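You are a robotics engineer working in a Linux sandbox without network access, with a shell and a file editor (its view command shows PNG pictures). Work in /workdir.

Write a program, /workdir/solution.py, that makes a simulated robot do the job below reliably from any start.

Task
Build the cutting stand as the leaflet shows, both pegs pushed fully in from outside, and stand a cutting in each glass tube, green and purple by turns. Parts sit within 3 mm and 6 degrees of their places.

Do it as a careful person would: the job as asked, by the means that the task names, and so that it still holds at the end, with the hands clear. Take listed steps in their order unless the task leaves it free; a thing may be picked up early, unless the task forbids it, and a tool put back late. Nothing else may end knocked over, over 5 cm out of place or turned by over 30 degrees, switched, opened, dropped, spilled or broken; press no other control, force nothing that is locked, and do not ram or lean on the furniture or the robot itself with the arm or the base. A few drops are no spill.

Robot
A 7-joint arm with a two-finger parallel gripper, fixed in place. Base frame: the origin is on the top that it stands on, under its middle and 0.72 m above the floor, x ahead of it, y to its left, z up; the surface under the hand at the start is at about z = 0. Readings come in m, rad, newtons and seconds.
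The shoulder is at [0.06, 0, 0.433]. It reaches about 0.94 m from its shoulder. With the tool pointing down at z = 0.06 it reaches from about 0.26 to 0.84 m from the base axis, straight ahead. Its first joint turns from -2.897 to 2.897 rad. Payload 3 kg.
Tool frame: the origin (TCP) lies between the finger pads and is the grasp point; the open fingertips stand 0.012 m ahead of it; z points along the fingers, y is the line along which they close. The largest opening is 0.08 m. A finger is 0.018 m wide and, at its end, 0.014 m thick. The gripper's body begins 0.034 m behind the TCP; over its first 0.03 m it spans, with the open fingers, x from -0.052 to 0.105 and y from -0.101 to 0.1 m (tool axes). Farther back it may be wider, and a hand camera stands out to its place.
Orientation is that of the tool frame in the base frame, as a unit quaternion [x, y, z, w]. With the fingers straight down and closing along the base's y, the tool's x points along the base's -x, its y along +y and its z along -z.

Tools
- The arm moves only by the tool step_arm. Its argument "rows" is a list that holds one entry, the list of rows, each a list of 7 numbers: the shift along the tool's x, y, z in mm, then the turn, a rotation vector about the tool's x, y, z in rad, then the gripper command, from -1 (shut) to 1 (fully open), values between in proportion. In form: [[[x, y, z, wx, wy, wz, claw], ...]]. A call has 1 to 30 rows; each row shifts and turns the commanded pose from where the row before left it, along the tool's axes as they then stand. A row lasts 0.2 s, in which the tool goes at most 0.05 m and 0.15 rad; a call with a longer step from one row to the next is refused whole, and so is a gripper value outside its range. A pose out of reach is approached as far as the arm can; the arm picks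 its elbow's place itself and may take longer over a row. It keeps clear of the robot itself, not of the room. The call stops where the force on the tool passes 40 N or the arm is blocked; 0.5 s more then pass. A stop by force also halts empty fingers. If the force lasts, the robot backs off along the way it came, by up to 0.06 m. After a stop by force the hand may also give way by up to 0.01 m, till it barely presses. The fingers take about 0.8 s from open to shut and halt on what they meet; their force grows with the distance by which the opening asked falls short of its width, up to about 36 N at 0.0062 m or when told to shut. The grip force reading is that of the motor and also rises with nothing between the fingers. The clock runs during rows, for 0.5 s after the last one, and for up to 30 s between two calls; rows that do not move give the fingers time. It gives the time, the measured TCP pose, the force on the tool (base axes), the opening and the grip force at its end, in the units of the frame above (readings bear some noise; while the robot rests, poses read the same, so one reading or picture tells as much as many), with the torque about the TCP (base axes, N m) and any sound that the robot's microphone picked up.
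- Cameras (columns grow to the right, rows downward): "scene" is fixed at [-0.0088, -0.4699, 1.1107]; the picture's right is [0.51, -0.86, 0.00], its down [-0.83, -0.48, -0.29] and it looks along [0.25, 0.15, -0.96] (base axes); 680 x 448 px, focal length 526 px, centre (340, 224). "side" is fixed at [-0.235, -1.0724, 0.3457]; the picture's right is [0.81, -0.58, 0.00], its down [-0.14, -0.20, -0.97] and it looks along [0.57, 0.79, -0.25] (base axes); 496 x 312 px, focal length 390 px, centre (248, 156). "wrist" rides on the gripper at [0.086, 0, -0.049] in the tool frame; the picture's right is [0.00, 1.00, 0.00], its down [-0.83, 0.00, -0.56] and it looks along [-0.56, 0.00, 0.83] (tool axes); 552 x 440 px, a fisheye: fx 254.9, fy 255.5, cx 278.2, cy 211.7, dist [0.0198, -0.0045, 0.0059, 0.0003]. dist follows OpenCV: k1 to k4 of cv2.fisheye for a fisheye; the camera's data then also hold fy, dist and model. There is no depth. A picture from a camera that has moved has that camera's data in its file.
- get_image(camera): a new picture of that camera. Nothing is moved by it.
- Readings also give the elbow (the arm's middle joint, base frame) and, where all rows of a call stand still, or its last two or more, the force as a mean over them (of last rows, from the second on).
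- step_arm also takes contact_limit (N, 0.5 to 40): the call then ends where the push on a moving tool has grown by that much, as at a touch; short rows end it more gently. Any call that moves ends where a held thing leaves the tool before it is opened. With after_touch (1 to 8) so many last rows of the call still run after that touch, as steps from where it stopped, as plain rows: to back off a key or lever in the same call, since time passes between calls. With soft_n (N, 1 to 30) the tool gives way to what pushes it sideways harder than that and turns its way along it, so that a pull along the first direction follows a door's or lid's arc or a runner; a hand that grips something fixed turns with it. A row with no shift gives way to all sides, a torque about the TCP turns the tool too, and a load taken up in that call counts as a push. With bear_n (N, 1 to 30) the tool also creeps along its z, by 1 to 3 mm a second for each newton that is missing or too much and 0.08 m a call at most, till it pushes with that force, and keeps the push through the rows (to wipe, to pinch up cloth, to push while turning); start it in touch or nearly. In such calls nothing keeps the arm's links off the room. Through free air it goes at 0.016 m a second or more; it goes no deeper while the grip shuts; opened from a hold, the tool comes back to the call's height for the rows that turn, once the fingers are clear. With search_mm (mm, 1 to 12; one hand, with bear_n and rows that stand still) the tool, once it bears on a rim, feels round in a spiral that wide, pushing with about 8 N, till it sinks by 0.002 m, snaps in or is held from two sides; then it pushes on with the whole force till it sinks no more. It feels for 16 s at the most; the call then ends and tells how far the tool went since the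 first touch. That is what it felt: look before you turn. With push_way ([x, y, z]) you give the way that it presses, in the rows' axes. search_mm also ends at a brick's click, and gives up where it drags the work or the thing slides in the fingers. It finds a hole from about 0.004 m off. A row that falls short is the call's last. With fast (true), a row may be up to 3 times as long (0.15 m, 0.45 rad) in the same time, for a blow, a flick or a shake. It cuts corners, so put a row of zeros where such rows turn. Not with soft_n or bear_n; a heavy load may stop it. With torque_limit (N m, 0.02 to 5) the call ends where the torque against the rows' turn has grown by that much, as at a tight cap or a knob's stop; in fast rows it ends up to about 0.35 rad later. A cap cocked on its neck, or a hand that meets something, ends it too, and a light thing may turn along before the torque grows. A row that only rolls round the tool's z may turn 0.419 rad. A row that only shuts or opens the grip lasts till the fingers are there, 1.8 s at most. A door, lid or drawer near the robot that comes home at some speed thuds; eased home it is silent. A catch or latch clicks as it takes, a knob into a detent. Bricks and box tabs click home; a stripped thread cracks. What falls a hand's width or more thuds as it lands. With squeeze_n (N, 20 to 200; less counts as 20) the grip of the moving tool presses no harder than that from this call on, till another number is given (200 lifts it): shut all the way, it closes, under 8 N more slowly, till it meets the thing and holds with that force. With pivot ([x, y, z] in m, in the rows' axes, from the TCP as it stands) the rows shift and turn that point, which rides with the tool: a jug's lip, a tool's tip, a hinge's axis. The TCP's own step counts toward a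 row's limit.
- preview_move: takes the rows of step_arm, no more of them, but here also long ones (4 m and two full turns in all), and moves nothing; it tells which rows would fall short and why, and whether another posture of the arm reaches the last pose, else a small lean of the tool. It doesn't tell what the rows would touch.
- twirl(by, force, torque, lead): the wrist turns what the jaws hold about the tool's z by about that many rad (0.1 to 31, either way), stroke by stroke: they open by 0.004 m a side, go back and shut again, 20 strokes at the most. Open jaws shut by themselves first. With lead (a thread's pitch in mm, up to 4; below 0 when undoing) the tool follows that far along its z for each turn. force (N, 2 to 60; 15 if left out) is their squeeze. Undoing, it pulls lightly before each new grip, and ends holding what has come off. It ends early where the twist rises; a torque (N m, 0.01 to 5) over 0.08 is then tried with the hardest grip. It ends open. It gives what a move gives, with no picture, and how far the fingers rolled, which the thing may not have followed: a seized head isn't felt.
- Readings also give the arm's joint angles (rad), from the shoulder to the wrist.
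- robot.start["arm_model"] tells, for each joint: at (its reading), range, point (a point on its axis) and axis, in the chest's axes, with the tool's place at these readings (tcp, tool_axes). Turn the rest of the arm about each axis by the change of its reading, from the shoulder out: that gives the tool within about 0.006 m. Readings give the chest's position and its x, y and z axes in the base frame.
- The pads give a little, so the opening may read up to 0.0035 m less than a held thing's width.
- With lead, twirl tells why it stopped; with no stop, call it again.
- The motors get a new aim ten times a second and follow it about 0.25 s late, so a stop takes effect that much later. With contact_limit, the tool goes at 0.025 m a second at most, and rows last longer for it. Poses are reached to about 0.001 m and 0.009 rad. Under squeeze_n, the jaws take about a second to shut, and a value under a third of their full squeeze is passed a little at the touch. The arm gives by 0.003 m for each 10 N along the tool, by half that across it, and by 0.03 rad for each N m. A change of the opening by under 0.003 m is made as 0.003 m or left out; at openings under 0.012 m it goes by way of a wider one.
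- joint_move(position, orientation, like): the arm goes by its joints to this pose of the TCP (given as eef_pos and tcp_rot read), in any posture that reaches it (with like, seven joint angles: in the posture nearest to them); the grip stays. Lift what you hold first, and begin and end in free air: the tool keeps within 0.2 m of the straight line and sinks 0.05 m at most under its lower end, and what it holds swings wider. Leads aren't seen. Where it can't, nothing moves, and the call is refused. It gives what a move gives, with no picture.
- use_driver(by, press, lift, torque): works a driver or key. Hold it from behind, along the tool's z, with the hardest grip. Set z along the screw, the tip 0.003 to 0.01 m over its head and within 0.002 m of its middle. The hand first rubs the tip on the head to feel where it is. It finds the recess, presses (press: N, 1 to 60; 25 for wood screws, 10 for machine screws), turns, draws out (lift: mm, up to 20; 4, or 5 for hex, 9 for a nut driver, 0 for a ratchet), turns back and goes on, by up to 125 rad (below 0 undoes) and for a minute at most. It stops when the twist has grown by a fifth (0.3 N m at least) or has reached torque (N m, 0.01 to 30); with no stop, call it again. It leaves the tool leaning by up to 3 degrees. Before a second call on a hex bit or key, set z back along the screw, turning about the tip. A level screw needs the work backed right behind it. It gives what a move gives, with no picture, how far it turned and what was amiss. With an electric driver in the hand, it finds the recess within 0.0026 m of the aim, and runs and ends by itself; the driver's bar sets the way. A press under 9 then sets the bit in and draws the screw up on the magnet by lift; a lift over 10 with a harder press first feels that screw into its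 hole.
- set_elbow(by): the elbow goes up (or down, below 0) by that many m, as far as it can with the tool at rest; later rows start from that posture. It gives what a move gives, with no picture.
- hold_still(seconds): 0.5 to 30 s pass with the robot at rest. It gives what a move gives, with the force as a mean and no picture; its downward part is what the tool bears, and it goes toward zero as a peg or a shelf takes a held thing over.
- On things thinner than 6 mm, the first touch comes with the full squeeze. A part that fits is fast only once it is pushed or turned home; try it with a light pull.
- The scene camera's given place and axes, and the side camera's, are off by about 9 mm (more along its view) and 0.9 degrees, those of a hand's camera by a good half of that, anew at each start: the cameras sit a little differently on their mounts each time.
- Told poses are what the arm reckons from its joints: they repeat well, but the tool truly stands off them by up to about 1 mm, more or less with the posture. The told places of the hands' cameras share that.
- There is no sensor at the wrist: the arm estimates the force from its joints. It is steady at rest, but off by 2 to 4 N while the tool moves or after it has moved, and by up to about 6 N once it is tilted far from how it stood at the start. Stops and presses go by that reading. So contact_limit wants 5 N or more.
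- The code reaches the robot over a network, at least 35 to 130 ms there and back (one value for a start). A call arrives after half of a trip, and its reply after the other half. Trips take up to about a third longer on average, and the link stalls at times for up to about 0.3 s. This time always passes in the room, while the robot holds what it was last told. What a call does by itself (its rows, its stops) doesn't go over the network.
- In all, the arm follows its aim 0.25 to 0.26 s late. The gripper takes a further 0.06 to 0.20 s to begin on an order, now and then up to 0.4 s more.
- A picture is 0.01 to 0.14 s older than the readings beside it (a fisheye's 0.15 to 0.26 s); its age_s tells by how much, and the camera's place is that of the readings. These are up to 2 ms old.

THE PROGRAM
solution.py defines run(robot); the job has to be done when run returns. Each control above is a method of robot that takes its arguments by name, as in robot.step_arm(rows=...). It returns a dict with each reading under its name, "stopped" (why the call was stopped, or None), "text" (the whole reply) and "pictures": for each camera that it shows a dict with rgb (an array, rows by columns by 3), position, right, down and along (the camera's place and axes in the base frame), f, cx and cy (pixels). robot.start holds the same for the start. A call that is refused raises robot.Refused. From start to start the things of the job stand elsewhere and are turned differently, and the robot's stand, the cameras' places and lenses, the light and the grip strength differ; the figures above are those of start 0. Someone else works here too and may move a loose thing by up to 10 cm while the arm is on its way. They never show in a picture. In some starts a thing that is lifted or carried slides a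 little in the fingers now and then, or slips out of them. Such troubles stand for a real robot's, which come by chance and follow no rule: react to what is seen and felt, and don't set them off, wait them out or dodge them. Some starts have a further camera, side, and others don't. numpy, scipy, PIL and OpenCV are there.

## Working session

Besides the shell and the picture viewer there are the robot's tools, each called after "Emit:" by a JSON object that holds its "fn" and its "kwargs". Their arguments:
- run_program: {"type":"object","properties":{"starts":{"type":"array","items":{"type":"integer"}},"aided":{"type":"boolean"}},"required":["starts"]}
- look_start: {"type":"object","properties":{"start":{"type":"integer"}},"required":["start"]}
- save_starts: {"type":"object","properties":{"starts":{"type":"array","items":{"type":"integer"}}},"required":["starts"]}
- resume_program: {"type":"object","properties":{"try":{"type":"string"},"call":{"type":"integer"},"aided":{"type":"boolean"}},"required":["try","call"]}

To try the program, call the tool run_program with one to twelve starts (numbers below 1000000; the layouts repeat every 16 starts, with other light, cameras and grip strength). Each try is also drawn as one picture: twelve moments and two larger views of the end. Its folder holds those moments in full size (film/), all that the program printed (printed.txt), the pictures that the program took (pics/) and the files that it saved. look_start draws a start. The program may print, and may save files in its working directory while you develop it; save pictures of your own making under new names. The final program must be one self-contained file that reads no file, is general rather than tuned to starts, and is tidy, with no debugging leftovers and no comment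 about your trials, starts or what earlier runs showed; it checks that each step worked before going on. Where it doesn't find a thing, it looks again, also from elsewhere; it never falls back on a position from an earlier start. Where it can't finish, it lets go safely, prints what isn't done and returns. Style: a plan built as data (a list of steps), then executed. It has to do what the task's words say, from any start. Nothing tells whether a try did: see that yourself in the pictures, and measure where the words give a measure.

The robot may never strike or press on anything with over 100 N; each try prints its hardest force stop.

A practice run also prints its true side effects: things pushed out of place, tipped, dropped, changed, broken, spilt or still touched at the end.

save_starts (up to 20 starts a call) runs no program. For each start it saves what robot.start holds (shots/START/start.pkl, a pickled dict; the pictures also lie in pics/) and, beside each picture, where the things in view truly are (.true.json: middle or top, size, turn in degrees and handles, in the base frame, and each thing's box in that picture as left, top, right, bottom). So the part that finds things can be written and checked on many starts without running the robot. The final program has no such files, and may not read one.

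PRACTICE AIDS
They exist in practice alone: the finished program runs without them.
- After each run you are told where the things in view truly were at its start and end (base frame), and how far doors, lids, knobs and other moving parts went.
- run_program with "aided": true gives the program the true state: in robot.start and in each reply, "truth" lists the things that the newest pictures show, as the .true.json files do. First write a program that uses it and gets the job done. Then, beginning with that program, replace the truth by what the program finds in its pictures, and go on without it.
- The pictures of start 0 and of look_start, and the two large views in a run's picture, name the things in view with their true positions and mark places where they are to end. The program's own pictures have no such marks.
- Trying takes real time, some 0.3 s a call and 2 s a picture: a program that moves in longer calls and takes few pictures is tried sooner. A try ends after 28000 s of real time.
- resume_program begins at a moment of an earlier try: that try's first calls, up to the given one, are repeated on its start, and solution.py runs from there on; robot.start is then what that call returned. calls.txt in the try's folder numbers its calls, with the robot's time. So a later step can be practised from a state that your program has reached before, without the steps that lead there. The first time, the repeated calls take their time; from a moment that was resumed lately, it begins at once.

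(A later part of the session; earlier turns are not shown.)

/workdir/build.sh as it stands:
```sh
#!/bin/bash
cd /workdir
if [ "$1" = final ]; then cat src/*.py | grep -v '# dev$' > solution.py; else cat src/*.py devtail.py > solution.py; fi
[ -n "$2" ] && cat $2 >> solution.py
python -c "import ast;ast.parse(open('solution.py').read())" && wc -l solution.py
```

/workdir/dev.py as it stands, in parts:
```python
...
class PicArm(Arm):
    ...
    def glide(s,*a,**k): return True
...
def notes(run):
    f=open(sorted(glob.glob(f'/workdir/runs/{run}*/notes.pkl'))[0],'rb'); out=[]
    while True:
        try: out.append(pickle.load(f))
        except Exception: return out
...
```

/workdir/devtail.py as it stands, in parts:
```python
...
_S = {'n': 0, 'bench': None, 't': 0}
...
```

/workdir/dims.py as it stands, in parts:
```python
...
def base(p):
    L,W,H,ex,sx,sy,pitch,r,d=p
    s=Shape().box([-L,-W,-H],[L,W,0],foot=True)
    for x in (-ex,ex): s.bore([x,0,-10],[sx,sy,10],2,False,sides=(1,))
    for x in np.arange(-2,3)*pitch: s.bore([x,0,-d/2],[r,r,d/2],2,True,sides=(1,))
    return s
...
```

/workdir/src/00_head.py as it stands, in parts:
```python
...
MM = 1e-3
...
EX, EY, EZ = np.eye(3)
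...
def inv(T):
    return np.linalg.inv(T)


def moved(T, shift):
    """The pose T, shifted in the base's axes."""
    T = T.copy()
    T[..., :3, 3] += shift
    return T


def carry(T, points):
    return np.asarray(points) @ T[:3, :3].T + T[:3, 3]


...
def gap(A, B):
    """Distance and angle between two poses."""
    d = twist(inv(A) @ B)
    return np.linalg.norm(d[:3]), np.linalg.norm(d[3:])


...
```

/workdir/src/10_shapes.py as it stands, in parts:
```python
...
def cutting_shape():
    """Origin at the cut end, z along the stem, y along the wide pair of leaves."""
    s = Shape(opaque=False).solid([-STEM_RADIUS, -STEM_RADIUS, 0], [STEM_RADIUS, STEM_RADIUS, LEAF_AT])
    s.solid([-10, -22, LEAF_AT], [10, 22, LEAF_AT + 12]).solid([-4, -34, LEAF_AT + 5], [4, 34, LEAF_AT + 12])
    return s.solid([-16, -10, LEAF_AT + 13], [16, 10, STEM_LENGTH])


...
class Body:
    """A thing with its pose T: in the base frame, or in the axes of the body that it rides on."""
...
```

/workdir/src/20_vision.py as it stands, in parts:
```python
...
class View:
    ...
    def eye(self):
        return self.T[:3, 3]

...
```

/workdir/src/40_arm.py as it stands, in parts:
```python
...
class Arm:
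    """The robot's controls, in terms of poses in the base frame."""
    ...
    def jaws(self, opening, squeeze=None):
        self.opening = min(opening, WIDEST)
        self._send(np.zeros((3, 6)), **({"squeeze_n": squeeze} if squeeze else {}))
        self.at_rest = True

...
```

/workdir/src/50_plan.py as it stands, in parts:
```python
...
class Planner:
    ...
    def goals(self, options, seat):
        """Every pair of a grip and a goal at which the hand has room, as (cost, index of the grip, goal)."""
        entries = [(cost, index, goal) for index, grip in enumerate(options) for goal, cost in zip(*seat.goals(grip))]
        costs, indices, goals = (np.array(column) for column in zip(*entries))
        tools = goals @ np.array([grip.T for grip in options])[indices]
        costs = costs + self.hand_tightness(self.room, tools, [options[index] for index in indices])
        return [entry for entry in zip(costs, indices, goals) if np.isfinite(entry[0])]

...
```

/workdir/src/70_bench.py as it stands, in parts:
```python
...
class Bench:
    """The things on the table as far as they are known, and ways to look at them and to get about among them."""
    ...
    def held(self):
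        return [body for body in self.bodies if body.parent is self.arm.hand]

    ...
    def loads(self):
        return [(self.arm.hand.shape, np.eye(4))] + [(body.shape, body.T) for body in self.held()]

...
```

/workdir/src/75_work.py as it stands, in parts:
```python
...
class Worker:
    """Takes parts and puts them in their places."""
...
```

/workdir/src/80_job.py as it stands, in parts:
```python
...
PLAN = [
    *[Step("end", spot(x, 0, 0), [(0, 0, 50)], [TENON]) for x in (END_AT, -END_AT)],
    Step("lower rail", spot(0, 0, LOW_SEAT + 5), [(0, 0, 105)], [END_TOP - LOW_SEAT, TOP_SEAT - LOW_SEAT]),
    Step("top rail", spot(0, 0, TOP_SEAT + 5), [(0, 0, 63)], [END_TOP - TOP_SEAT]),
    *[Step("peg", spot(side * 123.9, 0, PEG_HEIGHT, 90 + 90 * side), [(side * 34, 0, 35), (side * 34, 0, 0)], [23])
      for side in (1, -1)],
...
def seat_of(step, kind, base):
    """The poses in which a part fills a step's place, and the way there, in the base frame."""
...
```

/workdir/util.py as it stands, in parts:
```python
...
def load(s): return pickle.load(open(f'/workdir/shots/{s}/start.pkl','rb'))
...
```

```bash
cd /workdir && cat util.py | head -30; python - <<'E'
import json,glob
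f=sorted(glob.glob('shots/14/pics/*true.json'))[0]
print(open(f).read()[:1500])
E
sed -n 160,176p runs/008_start14/calls.txt
```

```text
import numpy as np, pickle, json, cv2
from PIL import Image
def load(s): return pickle.load(open(f'/workdir/shots/{s}/start.pkl','rb'))
def truth(s):
    seen={}
    for c in ['scene','side','wrist']:
        try: t=json.load(open(f'/workdir/shots/{s}/pics/000_{c}.true.json'))
        except Exception: continue
        for th in t['things']: seen[(th['name'],tuple(th['centre']))]=th
    return [seen[k] for k in sorted(seen)]
def Rc(p): return np.array([p['right'],p['down'],p['along']],float)
def ray(p,uv):
    uv=np.asarray(uv,float)
    x=(uv[...,0]-p['cx'])/p['f']; y=(uv[...,1]-p['cy'])/p.get('fy',p['f'])
    if p.get('model')=='fisheye':
        td=np.hypot(x,y); k=p['dist']; t=td.copy()
        for _ in range(10): t=td/(1+k[0]*t**2+k[1]*t**4+k[2]*t**6+k[3]*t**8)
        s=np.sin(t)/np.maximum(td,1e-9); d=np.stack([x*s,y*s,np.cos(t)],-1)
    else:
        d=np.stack([x,y,np.ones_like(x)],-1); d/=np.linalg.norm(d,axis=-1,keepdims=True)
    return d@Rc(p)
def proj(p,P):
    c=(np.asarray(P,float)-p['position'])@Rc(p).T
    if p.get('model')=='fisheye':
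        r=np.hypot(c[...,0],c[...,1]); t=np.arctan2(r,c[...,2]); k=p['dist']
        s=t*(1+k[0]*t**2+k[1]*t**4+k[2]*t**6+k[3]*t**8)/np.maximum(r,1e-9)
    else: s=1/c[...,2]
    return np.stack([p['cx']+p['f']*c[...,0]*s,p['cy']+p.get('fy',p['f'])*c[...,1]*s],-1)
def onz(p,uv,z):
    d=ray(p,uv); o=np.asarray(p['position']); return o+d*((z-o[2])/d[...,2])[...,None]
{"time_s": 0.0, "things": [{"name": "cutting stand base", "centre": [0.337, 0.39, 0.011], "size": [0.276, 0.084, 0.022], "yaw": 65.0, "tilt": 0, "foot_top_z": [0.0, 0.022], "box": [351, 247, 431, 294]}, {"name": "stand end", "centre": [0.227, 0.131, 0.067], "size": [0.012, 0.052, 0.119], "yaw": 85.0, "tilt": 0, "foot_top_z": [0.008, 0.127], "box": [221, 146, 237, 180]}, {"name": "cross peg", "centre": [0.423, 0.112, 0.015], "size": [0.014, 0.014, 0.04], "yaw": -66.0, "tilt": 90, "foot_top_z": [0.008, 0.022], "box": [202, 260, 223, 270]}, {"name": "stand end", "centre": [0.306, 0.124, 0.067], "size": [0.012, 0.052, 0.119], "yaw": 85.0, "tilt": 0, "foot_top_z": [0.008, 0.127], "box": [210, 187, 232, 219]}, {"name": "cross peg", "centre": [0.378, 0.116, 0.015], "size": [0.014, 0.014, 0.04], "yaw": -66.0, "tilt": 90, "foot_top_z": [0.008, 0.022], "box": [207, 238, 229, 247]}, {"name": "lower rail", "centre": [0.303, 0.034, 0.02], "size": [0.276, 0.056, 0.01], "yaw": 175.0, "tilt": 0, "foot_top_z": [0.015, 0.025], "box": [149, 129, 214, 270]}, {"name": "top rail", "centre": [0.295, -0.053, 0.02], "size": [0.276, 0.056, 0.01], "yaw": 175.0, "tilt": 0, "foot_top_z": [0.015, 0.025], "box": [107, 120, 172, 260]}, {"name": "glass tube", "centre": [0.335, 0.59, 0.066], "size": [0.025, 0.024, 0.115], "yaw": 90.0, "tilt": 0, "foot_top_z": [0.008, 0.123], "box": [458, 236, 480, 256]}, {"name": "mint cutting", "centre": [0.213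, 0.55, 0.013], "size": [0.034, 0.069, 0.157], "yaw": 81.0, "tilt
160 229.1 s get_image
161 230.8 s step_arm
162 230.8 s get_image
163 232.5 s step_arm
164 232.5 s get_image
165 234.2 s step_arm
166 234.2 s get_image
167 235.6 s step_arm
168 235.7 s get_image
169 237.5 s step_arm
170 237.5 s get_image
171 239.4 s step_arm
172 242.4 s step_arm
173 243.1 s step_arm
174 243.2 s get_image
175 245.2 s joint_move
176 247.1 s joint_move
```

View /workdir/runs/008_start14/film.png

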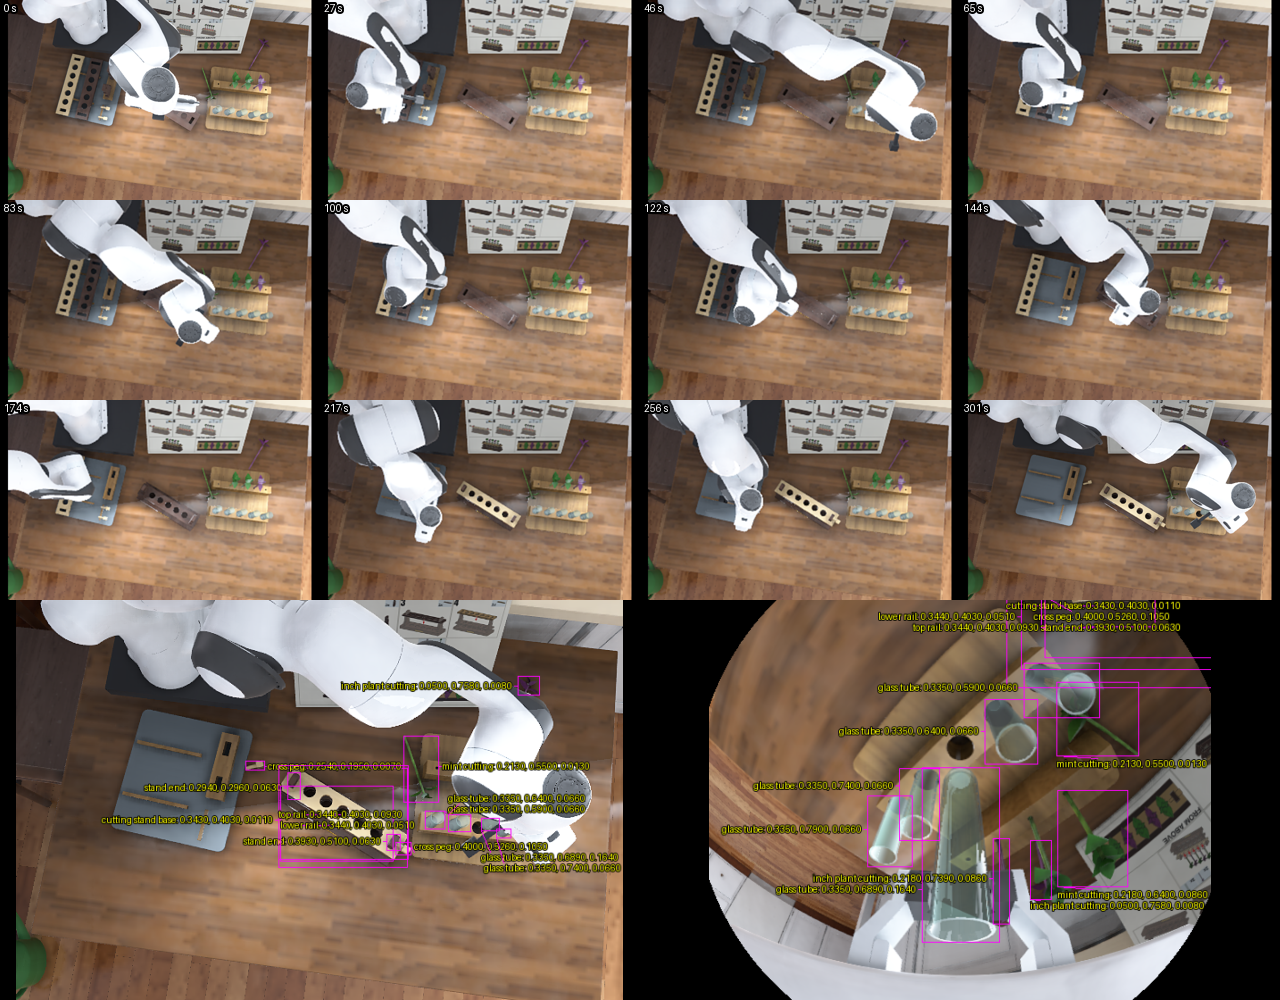

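```bash
cd /workdir && cat > mkres.py <<'E'
"""python mkres.py run n extra.py : dev build that restores the bench as noted at call n, then runs go(worker) of extra.py"""
import sys,pickle,base64,subprocess,glob
run,n,extra=sys.argv[1],int(sys.argv[2]),sys.argv[3]
f=open(sorted(glob.glob(f'/workdir/runs/{run}*/notes.pkl'))[0],'rb'); N=[]
while True:
    try: N.append(pickle.load(f))
    except Exception: break
st=[x for x in N if x[0]<=n][-1]
print('state from note',st[0],st[1])
code=f'''
import base64 as _b64
_STATE=_pickle.loads(_b64.b64decode({base64.b64encode(pickle.dumps(st[2]))!r}))
'''+open('/workdir/restore.py').read()+open(extra).read()
open('/tmp/extra_res.py','w').write(code)
subprocess.run(['/workdir/build.sh','dev','/tmp/extra_res.py'])
E
cat > restore.py <<'E'
def restore(robot):
    r = robot.hold_still(seconds=0.5)
    robot.start = dict(r); robot.start['pictures'] = {c: robot.get_image(camera=c)['pictures'][c] for c in ('wrist', 'scene')}
    arm = Arm(robot); bench = Bench(arm); w = Worker(bench)
    for k, T in _STATE['mounts'].items(): arm.mounts[k].T = T
    pool = [bench.board, bench.tray, bench.base, bench.leaflet, bench.counter] + bench.parts
    by = {'hand': arm.hand, 'board': bench.board, 'tray': bench.tray, 'base': bench.base, None: None}
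    for name, kind, col, W, T, par in _STATE['bodies']:
        if name in ('table', 'mounting'): continue
        c = [b for b in pool if b.name == name]
        if c: b = c[0]; pool.remove(b)
        else: b = Body(name, cutting_shape(), kind=kind, colour=col); bench.parts.append(b)
        b.T, b.parent = T, by[par]; bench.bodies.append(b)
        if par == 'hand': arm.opening = _STATE.get('opening', 0)
    if 'homes' in _STATE:
        for k, T in _STATE['homes']: w.homes[bench.bodies[k]] = T
    else:
        for b in bench.parts:
            if b.parent is bench.base:
                opts = [g for s in PLAN if s.part == b.name for g in seat_of(s, b.kind, np.eye(4)).goals(None)[0]]
                w.homes[b] = min(opts, key=lambda g: gap(g, b.T)[0] + 0.05 * gap(g, b.T)[1])
    _S['bench'] = bench; _S['worker'] = w
    return w
def _run(robot):
    go(restore(robot))
def truths(robot, cams=('wrist', 'scene')):
    out = {}
    for c in cams:
        for t in robot.get_image(camera=c).get('truth', []):
            out[(t['name'], tuple(t['centre']))] = t
    return list(out.values())
E
cat > x1.py <<'E'
def go(w):
    arm, b = w.arm, w.bench
    peg = b.held()[0]; ax = b.base.T[:3, 0]; B0 = b.base.T.copy()
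    def rep(tag):
        r = arm.robot.hold_still(seconds=0.5)
        tt = truths(arm.robot)
        s = ' '.join(f"{t['name'][:9]}:{(carry(inv(B0), t['centre'])*1000).round(1)} t{t['tilt']}" for t in tt if (t['name'] in ('cross peg', 'stand end', 'cutting stand base', 'top rail') and np.linalg.norm(np.array(t['centre'])[:2] - B0[:2, 3]) < .17))
        print(tag, 'tool', (carry(inv(B0), r['eef_pos'])*1000).round(1), 'F', (np.array(r['force']) @ B0[:3, :3]).round(1), s, flush=True)
    rep('start')
    T0 = arm.T.copy()
    for k in range(1, 11):
        arm.glide([moved(T0, -k * 2 * MM * ax)], speed=0.01, rest=True)
        rep(k * 2)
E
python mkres.py 008_start14 166 x1.py
```

```text
1740 solution.py
state from note 166   above
```

Emit:
{"fn": "resume_program", "kwargs": {"try": "008_start14", "call": 166, "aided": true}}

```text
start 14: the program ran to its end; ended at 262 s after 46 calls; force stops 0; side effects: cs peg0 is still touched; picture: runs/009_start14/film.png
truly, at the start (base frame, m): cutting stand base middle [0.337, 0.39, 0.011], turned 65.0 degrees; stand end middle [0.227, 0.131, 0.067], turned 85.0 degrees; cross peg middle [0.423, 0.112, 0.015], turned -66.0 degrees; stand end middle [0.306, 0.124, 0.067], turned 85.0 degrees; cross peg middle [0.378, 0.116, 0.015], turned -66.0 degrees; lower rail middle [0.303, 0.034, 0.02], turned 175.0 degrees; top rail middle [0.295, -0.053, 0.02], turned 175.0 degrees; glass tube middle [0.335, 0.59, 0.066], turned 90.0 degrees; mint cutting middle [0.213, 0.55, 0.013], turned 81.0 degrees; glass tube middle [0.335, 0.64, 0.066], turned 90.0 degrees; inch plant cutting middle [0.218, 0.739, 0.086], turned 90.0 degrees; glass tube middle [0.335, 0.69, 0.066], turned 90.0 degrees;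 mint cutting middle [0.218, 0.64, 0.086], turned 90.0 degrees; glass tube middle [0.335, 0.74, 0.066], turned 90.0 degrees; inch plant cutting middle [0.05, 0.758, 0.008], turned -125.0 degrees; glass tube middle [0.335, 0.79, 0.066], turned 90.0 degrees
truly, at the end (base frame, m): cutting stand base middle [0.337, 0.389, 0.011], turned 65.0 degrees; stand end middle [0.286, 0.278, 0.064], turned 65.0 degrees; cross peg middle [0.39, 0.506, 0.106], turned -104.0 degrees; stand end middle [0.385, 0.493, 0.064], turned 65.0 degrees; cross peg middle [0.378, 0.116, 0.015], turned -94.0 degrees; lower rail middle [0.336, 0.386, 0.052], turned -115.0 degrees; top rail middle [0.335, 0.383, 0.094], turned -115.0 degrees; glass tube middle [0.335, 0.59, 0.066], turned 90.0 degrees; mint cutting middle [0.213, 0.55, 0.013], turned 81.0 degrees; glass tube middle [0.335, 0.64, 0.066], turned 90.0 degrees; inch plant cutting middle [0.218, 0.739, 0.086], turned 90.0 degrees; glass tube middle [0.335, 0.69, 0.066], turned 90.0 degrees; mint cutting middle [0.218, 0.64, 0.086], turned 90.0 degrees; glass tube middle [0.335, 0.74, 0.066], turned 90.0 degrees; inch plant cutting middle [0.05, 0.758, 0.008], turned -125.0 degrees; glass tube middle [0.335, 0.79, 0.066], turned 90.0 degrees
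start tool [169.3   0.3  92. ] F [ 0.  -0.   1.5] cutting s:[  0.   -0.  -11.6] t0 stand end:[-118.6   -0.6   40.4] t0 cross peg:[147.7  -0.5  82.3] t91 stand end:[117.7   0.1  40.3] t0 top rail:[ 0.5 -1.  70.4] t0
2 tool [166.9  -0.1  91.5] F [0.9 0.6 1.1] cutting s:[  0.   -0.  -11.6] t0 stand end:[-118.6   -0.6   40.4] t0 cross peg:[145.5  -0.4  81.3] t91 stand end:[117.7   0.1  40.3] t0 top rail:[ 0.5 -1.  70.4] t0
4 tool [165.5   0.3  92.6] F [1.6 0.4 0.6] cutting s:[  0.   -0.  -11.6] t0 stand end:[-118.6   -0.6   40.4] t0 cross peg:[143.2  -0.3  82.3] t91 stand end:[117.7   0.1  40.3] t0 top rail:[ 0.5 -1.  70.4] t0
6 tool [163.8   0.8  92.6] F [1.6 0.3 0.7] cutting s:[  0.   -0.  -11.6] t0 stand end:[-118.6   -0.6   40.4] t0 cross peg:[141.9   0.2  82.3] t91 stand end:[116.8  -0.3  40.3] t0 top rail:[-0.9 -0.5 70.4] t0
8 tool [160.8   0.4  91.9] F [0.9 1.5 2.9] cutting s:[  0.   -0.  -11.6] t0 stand end:[-119.9   -0.1   41.4] t2 cross peg:[138.8  -0.2  82.3] t92 stand end:[115.9  -0.8  41.3] t2 top rail:[-3.1 -0.4 70.4] t0
10 tool [159.5   0.7  92.3] F [ 1.1 -0.6  1.4] cutting s:[  0.   -0.  -11.6] t0 stand end:[-120.8   -0.5   41.4] t3 cross peg:[137.4   0.3  82.3] t92 stand end:[115.5   0.2  41.3] t3 top rail:[-4.  -0.8 71.4] t0
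12 tool [158.1  -0.   92.6] F [3.1 1.1 2.5] cutting s:[  0.   -0.  -11.6] t0 stand end:[-120.8   -0.5   41.4] t3 cross peg:[135.6  -0.5  82.3] t92 stand end:[114.6  -0.3  41.3] t3 top rail:[-4.9 -1.2 71.4] t0
14 tool [155.   -0.1  92.9] F [3.9 1.5 5.5] cutting s:[  0.   -0.  -11.6] t0 stand end:[-121.2    0.4   41.4] t3 cross peg:[133.4  -0.4  83.3] t92 stand end:[114.6  -0.3  41.3] t4 top rail:[-5.3 -0.3 71.4] t0
16 tool [154.3   0.2  92.4] F [3.9 0.8 7.1] cutting s:[  0.   -0.  -11.6] t0 stand end:[-121.2    0.4   41.4] t3 cross peg:[132.5  -0.9  82.3] t92 stand end:[114.6  -0.3  41.3] t4 top rail:[-5.3 -0.3 71.4] t0
18 tool [151.8   0.3  92.6] F [5.2 0.7 6.5] cutting s:[  0.   -0.  -11.6] t0 stand end:[-122.1   -0.    41.4] t4 cross peg:[130.2  -0.8  83.3] t92 stand end:[113.7  -0.7  41.3] t4 top rail:[-6.2 -0.7 71.4] t0
20 tool [149.2   0.2  92.6] F [6.1 0.9 5.2] cutting s:[ -0.9  -0.5 -11.6] t0 stand end:[-123.    -0.4   41.4] t4 cross peg:[127.6   0.2  83.3] t92 stand end:[113.7  -0.7  41.3] t4 top rail:[-7.2 -1.1 71.4] t0
real 53 cpu 1
```

```bash
cd /workdir && cat > x1.py <<'E'
def go(w):
    arm, b = w.arm, w.bench
    peg = b.held()[0]; ax = b.base.T[:3, 0]; B0 = b.base.T.copy()
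    def rep(tag):
        r = arm.robot.hold_still(seconds=0.5)
        tt = truths(arm.robot, ('wrist',))
        s = ' '.join(f"{t['name'][:9]}:{(carry(inv(B0), t['centre'])*1000).round(1)} t{t['tilt']}" for t in tt if (t['name'] in ('cross peg', 'stand end') and carry(inv(B0), t['centre'])[0] > .1 and np.linalg.norm(np.array(t['centre'])[:2] - B0[:2, 3]) < .17))
        print(tag, 'tool', (carry(inv(B0), r['eef_pos'])*1000).round(1), 'F', (np.array(r['force']) @ B0[:3, :3]).round(1), s, flush=True)
    rep('start')
    T0 = moved(arm.T, 1.3 * MM * EZ)
    for k in range(0, 15):
        arm.glide([moved(T0, -k * 2 * MM * ax)], speed=0.01, rest=True)
        rep(k * 2)
    arm.jaws(0.026); rep('open')
    arm.glide([moved(arm.T, 0.03 * EZ)], rest=True); rep('up')
E
python mkres.py 008_start14 166 x1.py
```

```text
1742 solution.py
state from note 166   above
```

Emit:
{"fn": "resume_program", "kwargs": {"try": "008_start14", "call": 166, "aided": true}}

```text
start 14: the program ran to its end; ended at 278 s after 56 calls; force stops 0; side effects: none; picture: runs/010_start14/film.png
truly, at the start (base frame, m): cutting stand base middle [0.337, 0.39, 0.011], turned 65.0 degrees; stand end middle [0.227, 0.131, 0.067], turned 85.0 degrees; cross peg middle [0.423, 0.112, 0.015], turned -66.0 degrees; stand end middle [0.306, 0.124, 0.067], turned 85.0 degrees; cross peg middle [0.378, 0.116, 0.015], turned -66.0 degrees; lower rail middle [0.303, 0.034, 0.02], turned 175.0 degrees; top rail middle [0.295, -0.053, 0.02], turned 175.0 degrees; glass tube middle [0.335, 0.59, 0.066], turned 90.0 degrees; mint cutting middle [0.213, 0.55, 0.013], turned 81.0 degrees; glass tube middle [0.335, 0.64, 0.066], turned 90.0 degrees; inch plant cutting middle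 [0.218, 0.739, 0.086], turned 90.0 degrees; glass tube middle [0.335, 0.69, 0.066], turned 90.0 degrees; mint cutting middle [0.218, 0.64, 0.086], turned 90.0 degrees; glass tube middle [0.335, 0.74, 0.066], turned 90.0 degrees; inch plant cutting middle [0.05, 0.758, 0.008], turned -125.0 degrees; glass tube middle [0.335, 0.79, 0.066], turned 90.0 degrees
truly, at the end (base frame, m): cutting stand base middle [0.335, 0.385, 0.011], turned 65.0 degrees; stand end middle [0.286, 0.278, 0.063], turned 65.0 degrees; cross peg middle [0.39, 0.504, 0.105], turned -115.0 degrees; stand end middle [0.384, 0.492, 0.063], turned 65.0 degrees; cross peg middle [0.378, 0.116, 0.015], turned -94.0 degrees; lower rail middle [0.335, 0.385, 0.051], turned -115.0 degrees; top rail middle [0.335, 0.385, 0.093], turned -115.0 degrees; glass tube middle [0.335, 0.59, 0.066], turned 90.0 degrees; mint cutting middle [0.213, 0.55, 0.013], turned 81.0 degrees; glass tube middle [0.335, 0.64, 0.066], turned 90.0 degrees; inch plant cutting middle [0.218, 0.739, 0.086], turned 90.0 degrees; glass tube middle [0.335, 0.69, 0.066], turned 90.0 degrees; mint cutting middle [0.218, 0.64, 0.086], turned 90.0 degrees; glass tube middle [0.335, 0.74, 0.066], turned 90.0 degrees; inch plant cutting middle [0.05, 0.758, 0.008], turned -125.0 degrees; glass tube middle [0.335, 0.79, 0.066], turned 90.0 degrees
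start tool [169.3   0.2  91.8] F [ 0.2 -0.2  1.5] cross peg:[147.7  -0.5  82.3] t91 stand end:[117.7   0.1  40.3] t0
0 tool [169.3   0.2  93.3] F [-0.  -0.4  1.3] cross peg:[147.7  -0.5  83.3] t91 stand end:[117.7   0.1  40.3] t0
2 tool [167.4  -0.1  93.1] F [ 0.6 -0.4  0.7] cross peg:[145.5  -0.4  83.3] t91 stand end:[117.7   0.1  40.3] t0
4 tool [165.6   0.5  92.8] F [ 1.  -1.4  1.1] cross peg:[143.2  -0.3  82.3] t91 stand end:[117.7   0.1  40.3] t0
6 tool [163.3   0.3  93. ] F [ 1.  -0.7  1.9] cross peg:[141.   -0.2  82.3] t91 stand end:[116.8  -0.3  40.3] t1
8 tool [160.9  -0.   93.3] F [ 1.1 -0.4  1.3] cross peg:[138.8  -0.2  83.3] t91 stand end:[115.9  -0.8  41.3] t2
10 tool [159.5   0.3  93.4] F [ 1.2 -0.9  1. ] cross peg:[137.8  -0.6  83.3] t91 stand end:[115.5   0.2  41.3] t3
12 tool [157.3   0.6  93.2] F [1.1 0.4 0.5] cross peg:[135.6  -0.5  83.3] t92 stand end:[115.5   0.2  41.3] t3
14 tool [155.1  -0.4  93.3] F [2.2 0.9 0.9] cross peg:[133.4  -0.4  83.3] t91 stand end:[115.   -1.2  41.3] t3
16 tool [153.9   0.1  93.1] F [2.9 0.8 2.4] cross peg:[132.5  -0.9  83.3] t91 stand end:[114.6  -0.3  41.3] t3
18 tool [151.3   0.4  92.8] F [3.1 0.3 2.4] cross peg:[128.9  -0.3  83.3] t92 stand end:[114.6  -0.3  41.3] t3
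20 tool [149.2   0.3  93.1] F [ 3.9 -0.1 -0. ] cross peg:[126.7  -0.2  83.3] t91 stand end:[112.3  -0.2  41.3] t4
22 tool [147.2  -0.1  92.9] F [3.5 0.4 0.1] cross peg:[125.8  -0.6  83.3] t92 stand end:[110.5  -1.   41.3] t3
24 tool [145.    0.5  93.2] F [ 3.1 -1.1  1.1] cross peg:[123.1   0.3  83.3] t91 stand end:[110.1  -0.1  41.3] t3
26 tool [143.2   0.4  93.3] F [ 2.9 -0.2  1.2] cross peg:[121.3  -0.5  83.3] t91 stand end:[110.1  -0.1  41.3] t3
28 tool [141.7   0.5  93.5] F [4.1 0.1 1. ] cross peg:[120.    0.   83.3] t91 stand end:[109.2  -0.5  41.3] t3
open tool [140.8  -0.3  92.5] F [1.  0.8 0.9] cross peg:[125.8  -0.6  82.3] t92 stand end:[112.3  -0.2  40.3] t0
up tool [140.8   0.1 122. ] F [-0.3  0.3  0.5] cross peg:[125.8  -0.6  82.3] t92 stand end:[112.3  -0.2  40.3] t0
real 72 cpu 1
```

```bash
cd /workdir && tail -3 runs/010_start14/calls.txt; cat > x1.py <<'E'
def go(w):
    arm, b = w.arm, w.bench
    peg = b.held()[0]; ax = b.base.T[:3, 0]; B0 = b.base.T.copy()
    def rep(tag):
        r = arm.robot.hold_still(seconds=0.5)
        tt = truths(arm.robot, ('wrist',))
        s = ' '.join(f"{t['name'][:9]}:{(carry(inv(B0), t['centre'])*1000).round(1)} t{t['tilt']}" for t in tt if (t['name'] in ('cross peg', 'stand end') and carry(inv(B0), t['centre'])[0] > .1 and np.linalg.norm(np.array(t['centre'])[:2] - B0[:2, 3]) < .17))
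        print(tag, 'tool', (carry(inv(B0), r['eef_pos'])*1000).round(1), 'F', (np.array(r['force']) @ B0[:3, :3]).round(1), s, flush=True)
    arm.jaws(0.0)
    T0 = moved(arm.T, 22 * MM * ax)
    arm.glide([T0, moved(T0, -0.0285 * EZ)], rest=True); T0 = moved(T0, -0.0285 * EZ)
    for k in range(0, 12):
        arm.glide([moved(T0, -k * 2.5 * MM * ax)], speed=0.01, rest=True)
        rep(k * 2.5)
    arm.glide([moved(arm.T, 0.01 * ax)], rest=True); rep('back')
E
python mkres.py 008_start14 166 x1.py
```

```text
220 276.8 s step_arm
221 277.8 s hold_still
222 277.9 s get_image
1742 solution.py
state from note 166   above
```

Emit:
{"fn": "resume_program", "kwargs": {"try": "010_start14", "call": 222, "aided": true}}

```text
start 14: the program ran to its end; ended at 314 s after 44 calls; force stops 0; side effects: none; picture: runs/011_start14/film.png
truly, at the start (base frame, m): cutting stand base middle [0.337, 0.39, 0.011], turned 65.0 degrees; stand end middle [0.227, 0.131, 0.067], turned 85.0 degrees; cross peg middle [0.423, 0.112, 0.015], turned -66.0 degrees; stand end middle [0.306, 0.124, 0.067], turned 85.0 degrees; cross peg middle [0.378, 0.116, 0.015], turned -66.0 degrees; lower rail middle [0.303, 0.034, 0.02], turned 175.0 degrees; top rail middle [0.295, -0.053, 0.02], turned 175.0 degrees; glass tube middle [0.335, 0.59, 0.066], turned 90.0 degrees; mint cutting middle [0.213, 0.55, 0.013], turned 81.0 degrees; glass tube middle [0.335, 0.64, 0.066], turned 90.0 degrees; inch plant cutting middle [0.218, 0.739, 0.086], turned 90.0 degrees; glass tube middle [0.335, 0.69, 0.066], turned 90.0 degrees; mint cutting middle [0.218, 0.64, 0.086], turned 90.0 degrees; glass tube middle [0.335, 0.74, 0.066], turned 90.0 degrees; inch plant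 cutting middle [0.05, 0.758, 0.008], turned -125.0 degrees; glass tube middle [0.335, 0.79, 0.066], turned 90.0 degrees
truly, at the end (base frame, m): cutting stand base middle [0.332, 0.38, 0.011], turned 65.0 degrees; stand end middle [0.283, 0.272, 0.063], turned 65.0 degrees; cross peg middle [0.382, 0.488, 0.106], turned -21.0 degrees; stand end middle [0.382, 0.487, 0.063], turned 65.0 degrees; cross peg middle [0.378, 0.116, 0.015], turned -94.0 degrees; lower rail middle [0.332, 0.379, 0.051], turned -115.0 degrees; top rail middle [0.333, 0.379, 0.093], turned -115.0 degrees; glass tube middle [0.335, 0.59, 0.066], turned 90.0 degrees; mint cutting middle [0.213, 0.55, 0.013], turned 81.0 degrees; glass tube middle [0.335, 0.64, 0.066], turned 90.0 degrees; inch plant cutting middle [0.218, 0.739, 0.086], turned 90.0 degrees; glass tube middle [0.335, 0.69, 0.066], turned 90.0 degrees; mint cutting middle [0.218, 0.64, 0.086], turned 90.0 degrees; glass tube middle [0.335, 0.74, 0.066], turned 90.0 degrees; inch plant cutting middle [0.05, 0.758, 0.008], turned -125.0 degrees; glass tube middle [0.335, 0.79, 0.066], turned 90.0 degrees
0.0 tool [163.3  -0.2  94.1] F [-0.2 -0.5  1.3] cross peg:[125.8  -0.6  82.3] t92 stand end:[112.3  -0.2  40.3] t0
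2.5 tool [159.7   0.2  94.1] F [-0.1  0.6  1.1] cross peg:[125.8  -0.6  82.3] t92 stand end:[112.3  -0.2  40.3] t0
5.0 tool [157.5   0.1  93.9] F [0.4 0.4 1.4] cross peg:[125.8  -0.6  83.3] t92 stand end:[112.3  -0.2  40.3] t0
7.5 tool [155.4   0.5  94.9] F [0.8 1.3 2. ] cross peg:[123.5  -0.6  83.3] t91 stand end:[111.4  -0.6  41.3] t2
10.0 tool [153.1   0.   93.6] F [1.1 0.4 1.7] cross peg:[121.3  -0.5  83.3] t90 stand end:[110.1  -0.1  41.3] t3
12.5 tool [149.9   0.9  94.1] F [2.4 0.5 1.5] cross peg:[117.7   0.1  84.3] t87 stand end:[109.2  -0.5  41.3] t3
15.0 tool [147.5   0.1  94.6] F [2.6 1.2 1. ] cross peg:[115.5   0.2  83.3] t87 stand end:[110.1  -0.1  41.3] t3
17.5 tool [145.2   0.   94.1] F [2.8 0.3 1.8] cross peg:[113.7  -0.7  83.3] t87 stand end:[109.2  -0.5  41.3] t3
20.0 tool [143.3   0.2  93.3] F [3.  0.5 1.8] cross peg:[111.4  -0.6  83.3] t87 stand end:[109.2  -0.5  41.3] t3
22.5 tool [140.3   0.2  95. ] F [4.3 0.5 1.5] cross peg:[107.9  -0.   83.3] t86 stand end:[109.2  -0.5  41.3] t4
25.0 tool [137.6   0.6  93.8] F [ 4.3 -0.9  1.2] cross peg:[105.7   0.   83.3] t86 stand end:[106.1  -0.9  41.3] t4
27.5 tool [135.1   0.4  94.2] F [3.2 0.4 1.7] cross peg:[102.5  -0.3  83.3] t86 stand end:[103.4   0.1  41.3] t4
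back tool [144.4  -0.1  93.6] F [0.  0.4 2.5] cross peg:[107.9  -0.   83.3] t90 stand end:[107.   -0.5  40.3] t0
real 57 cpu 1
```

```bash
cd /workdir && cat t16.py t17.py; cat v/p16a.txt v/p16b.txt | cut -c1-200
```

```text
from t14 import *
import dev
OPEN=float(sys.argv[1]); dev.SPARE['cutting']=OPEN
def wide(T):
    up=T[:3,:3].T@EZ; y0=np.degrees(np.arctan2(up[1],up[0]))+90
    W=[]
    ys=(y0+steps(48,4)) if abs(up[2])<.6 else range(0,360,15)
    for yaw,tilt,height,depth in itertools.product(ys,range(40,141,10),range(10,123,14),(5,8,10)):
        W+=grips_at((0,0,height),heading(yaw*DEG),tilt,2*STEM_RADIUS,abs(height-90)/60+0.1*(depth-4),depth)
    return W
own=Room([Body('own',cutting_shape())])
for s in map(int,sys.argv[2:]):
    b=setup(s); print('start',s)
    for name,T,way in STEPS[:11]:
        p=[p for p in b.parts if p.name==name and p.parent is not b.base][0]; p.parent=b.base; p.T=T
    left=[p for p in b.parts if p.kind=='cutting']
    for p in list(left):
        if p.at()[2,2]>.9: left.remove(p); b.bodies.remove(p)
    for rnd in range(5):
      prog=False
      for p in list(left):
        t=time.time(); W=wide(p.at()); TT=np.array([g.T for g in W])
        pl=Planner(b,p); L=pl.lifts()
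        tools=p.at()@TT; c=pl.hand_tightness(pl.room,tools,W)+np.array([g.cost for g in W]); ok=np.isfinite(c)
        if ok.any(): ok[ok]=own.gap(TT[ok],open_hand('cutting',W[0]))>-.003
        r=None;n=0
        if L:
            for i in np.nonzero(ok)[0][np.argsort(c[ok])][:150]:
                r=pl.take(W[i],L); n+=1
                if r: break
        Tb=inv(b.board.T)@p.at()
        if (r and c[i]+r.cost>2.5) or rnd==4 or not r and not prog and rnd>0:
            print('  ',rnd,p.colour[:3],'foot',(Tb[:3,3]*1e3).round(),'dir',Tb[:3,2].round(2),'lifts',len(L),'free',ok.sum(),'tried',n,('cost %.1f h %.0f tilt %.0f'%(c[i]+r.cost,carry(W[i].T,[0,0,.005])[2]*1e3,np.degrees(np.arccos(-tools[i][2,2])))) if r else 'NONE',round(time.time()-t,1),flush=True)
        if r: left.remove(p); b.bodies.remove(p); prog=True
      if not prog and rnd>0: break
from t14 import *
ims=[]
for s in map(int,sys.argv[1:]):
    b,views=surveyed(s)
    best=None
    # most vertical view of the board
    for v in views[3:8]:
        c=carry(b.board.T,[0,.13,0]); sc=unit(v.eye-c)[2]
        if best is None or sc>best[0]: best=(sc,v)
    im=orth(best[1],b.board.T@pose([0,0,.01]),(-330,270),(-60,400),1.0,grid=50,gain=1.2)
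    cv2.putText(im,str(s),(30,40),0,1,(255,0,0),2); ims.append(im)
save(tile(ims,3),'hard')
start 1
start 2
   1 gre foot [-68.  27.  10.] dir [-0.63  0.77  0.04] lifts 10 free 0 tried 0 NONE 1.6
   1 pur foot [-1. 69. 10.] dir [1.   0.02 0.03] lifts 7 free 0 tried 0 NONE 1.2
   1 pur foot [202. 172.   2.] dir [-0.99  0.07  0.14] lifts 15 free 0 tried 0 NONE 0.8
start 3
   0 gre foot [-151.  202.    3.] dir [ 0.09 -0.99  0.12] lifts 6 free 37 tried 25 cost 4.1 h 66 tilt 14 1.9
   0 pur foot [240. 133.   2.] dir [-0.63  0.77  0.09] lifts 16 free 1 tried 1 cost 5.8 h 110 tilt 22 0.8
   1 gre foot [ 42. 255.   2.] dir [0.99 0.1  0.1 ] lifts 10 free 0 tried 0 NONE 1.0
start 6
   0 gre foot [-42. 188.  10.] dir [0.19 0.98 0.03] lifts 10 free 55 tried 1 cost 2.8 h 38 tilt 8 1.2
   1 pur foot [ 6. 42. 11.] dir [0.96 0.28 0.03] lifts 15 free 0 tried 0 NONE 0.9
   1 pur foot [192. 150.   2.] dir [-0.75  0.66  0.09] lifts 19 free 6 tried 6 NONE 0.8
start 7
   1 gre foot [-115.  134.   13.] dir [-0.09  1.    0.01] lifts 0 free 158 tried 0 NONE 1.5
start 9
   0 gre foot [-132.  193.    3.] dir [-0.07 -0.99  0.11] lifts 7 free 2 tried 1 cost 4.7 h 108 tilt 14 1.7
start 10
   1 pur foot [171. 172.   1.] dir [-0.44 -0.88  0.15] lifts 5 free 0 tried 0 NONE 0.7
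start 11
   1 pur foot [ 2. 41. 12.] dir [ 1.   -0.04  0.01] lifts 7 free 0 tried 0 NONE 1.0
start 12
   1 gre foot [-299.  238.    1.] dir [ 0.9  -0.41  0.11] lifts 0 free 62 tried 0 NONE 1.3
   1 gre foot [-95. 227.   0.] dir [ 0.94 -0.32  0.15] lifts 5 free 0 tried 0 NONE 1.3
   1 pur foot [220. 118.   2.] dir [-0.86  0.49  0.13] lifts 15 free 0 tried 0 NONE 0.8
start 13
   0 gre foot [-41.  71.  11.] dir [-0.96  0.29  0.04] lifts 9 free 14 tried 9 cost 3.6 h 110 tilt 24 1.8
   1 gre foot [-14. 167.  11.] dir [-0.88  0.47  0.02] lifts 7 free 0 tried 0 NONE 1.2
   1 pur foot [ -6. 185.  10.] dir [0.96 0.29 0.02] lifts 19 free 0 tried 0 NONE 1.1
   1 pur foot [168. 174.   2.] dir [-0.5  -0.86  0.14] lifts 25 free 0 tried 0 NONE 0.8
start 14
   0 pur foot [ 38. 213.   3.] dir [0.39 0.92 0.07] lifts 20 free 2 tried 1 cost 2.7 h 24 tilt 4 0.9
start 15
   0 gre foot [-88. 157.   9.] dir [-1.   -0.02  0.04] lifts 12 free 24 tried 6 cost 2.8 h 66 tilt 5 1.2
   1 pur foot [101. 253.   8.] dir [ 0.38 -0.92  0.05] lifts 17 free 0 tried 0 NONE 0.7
```

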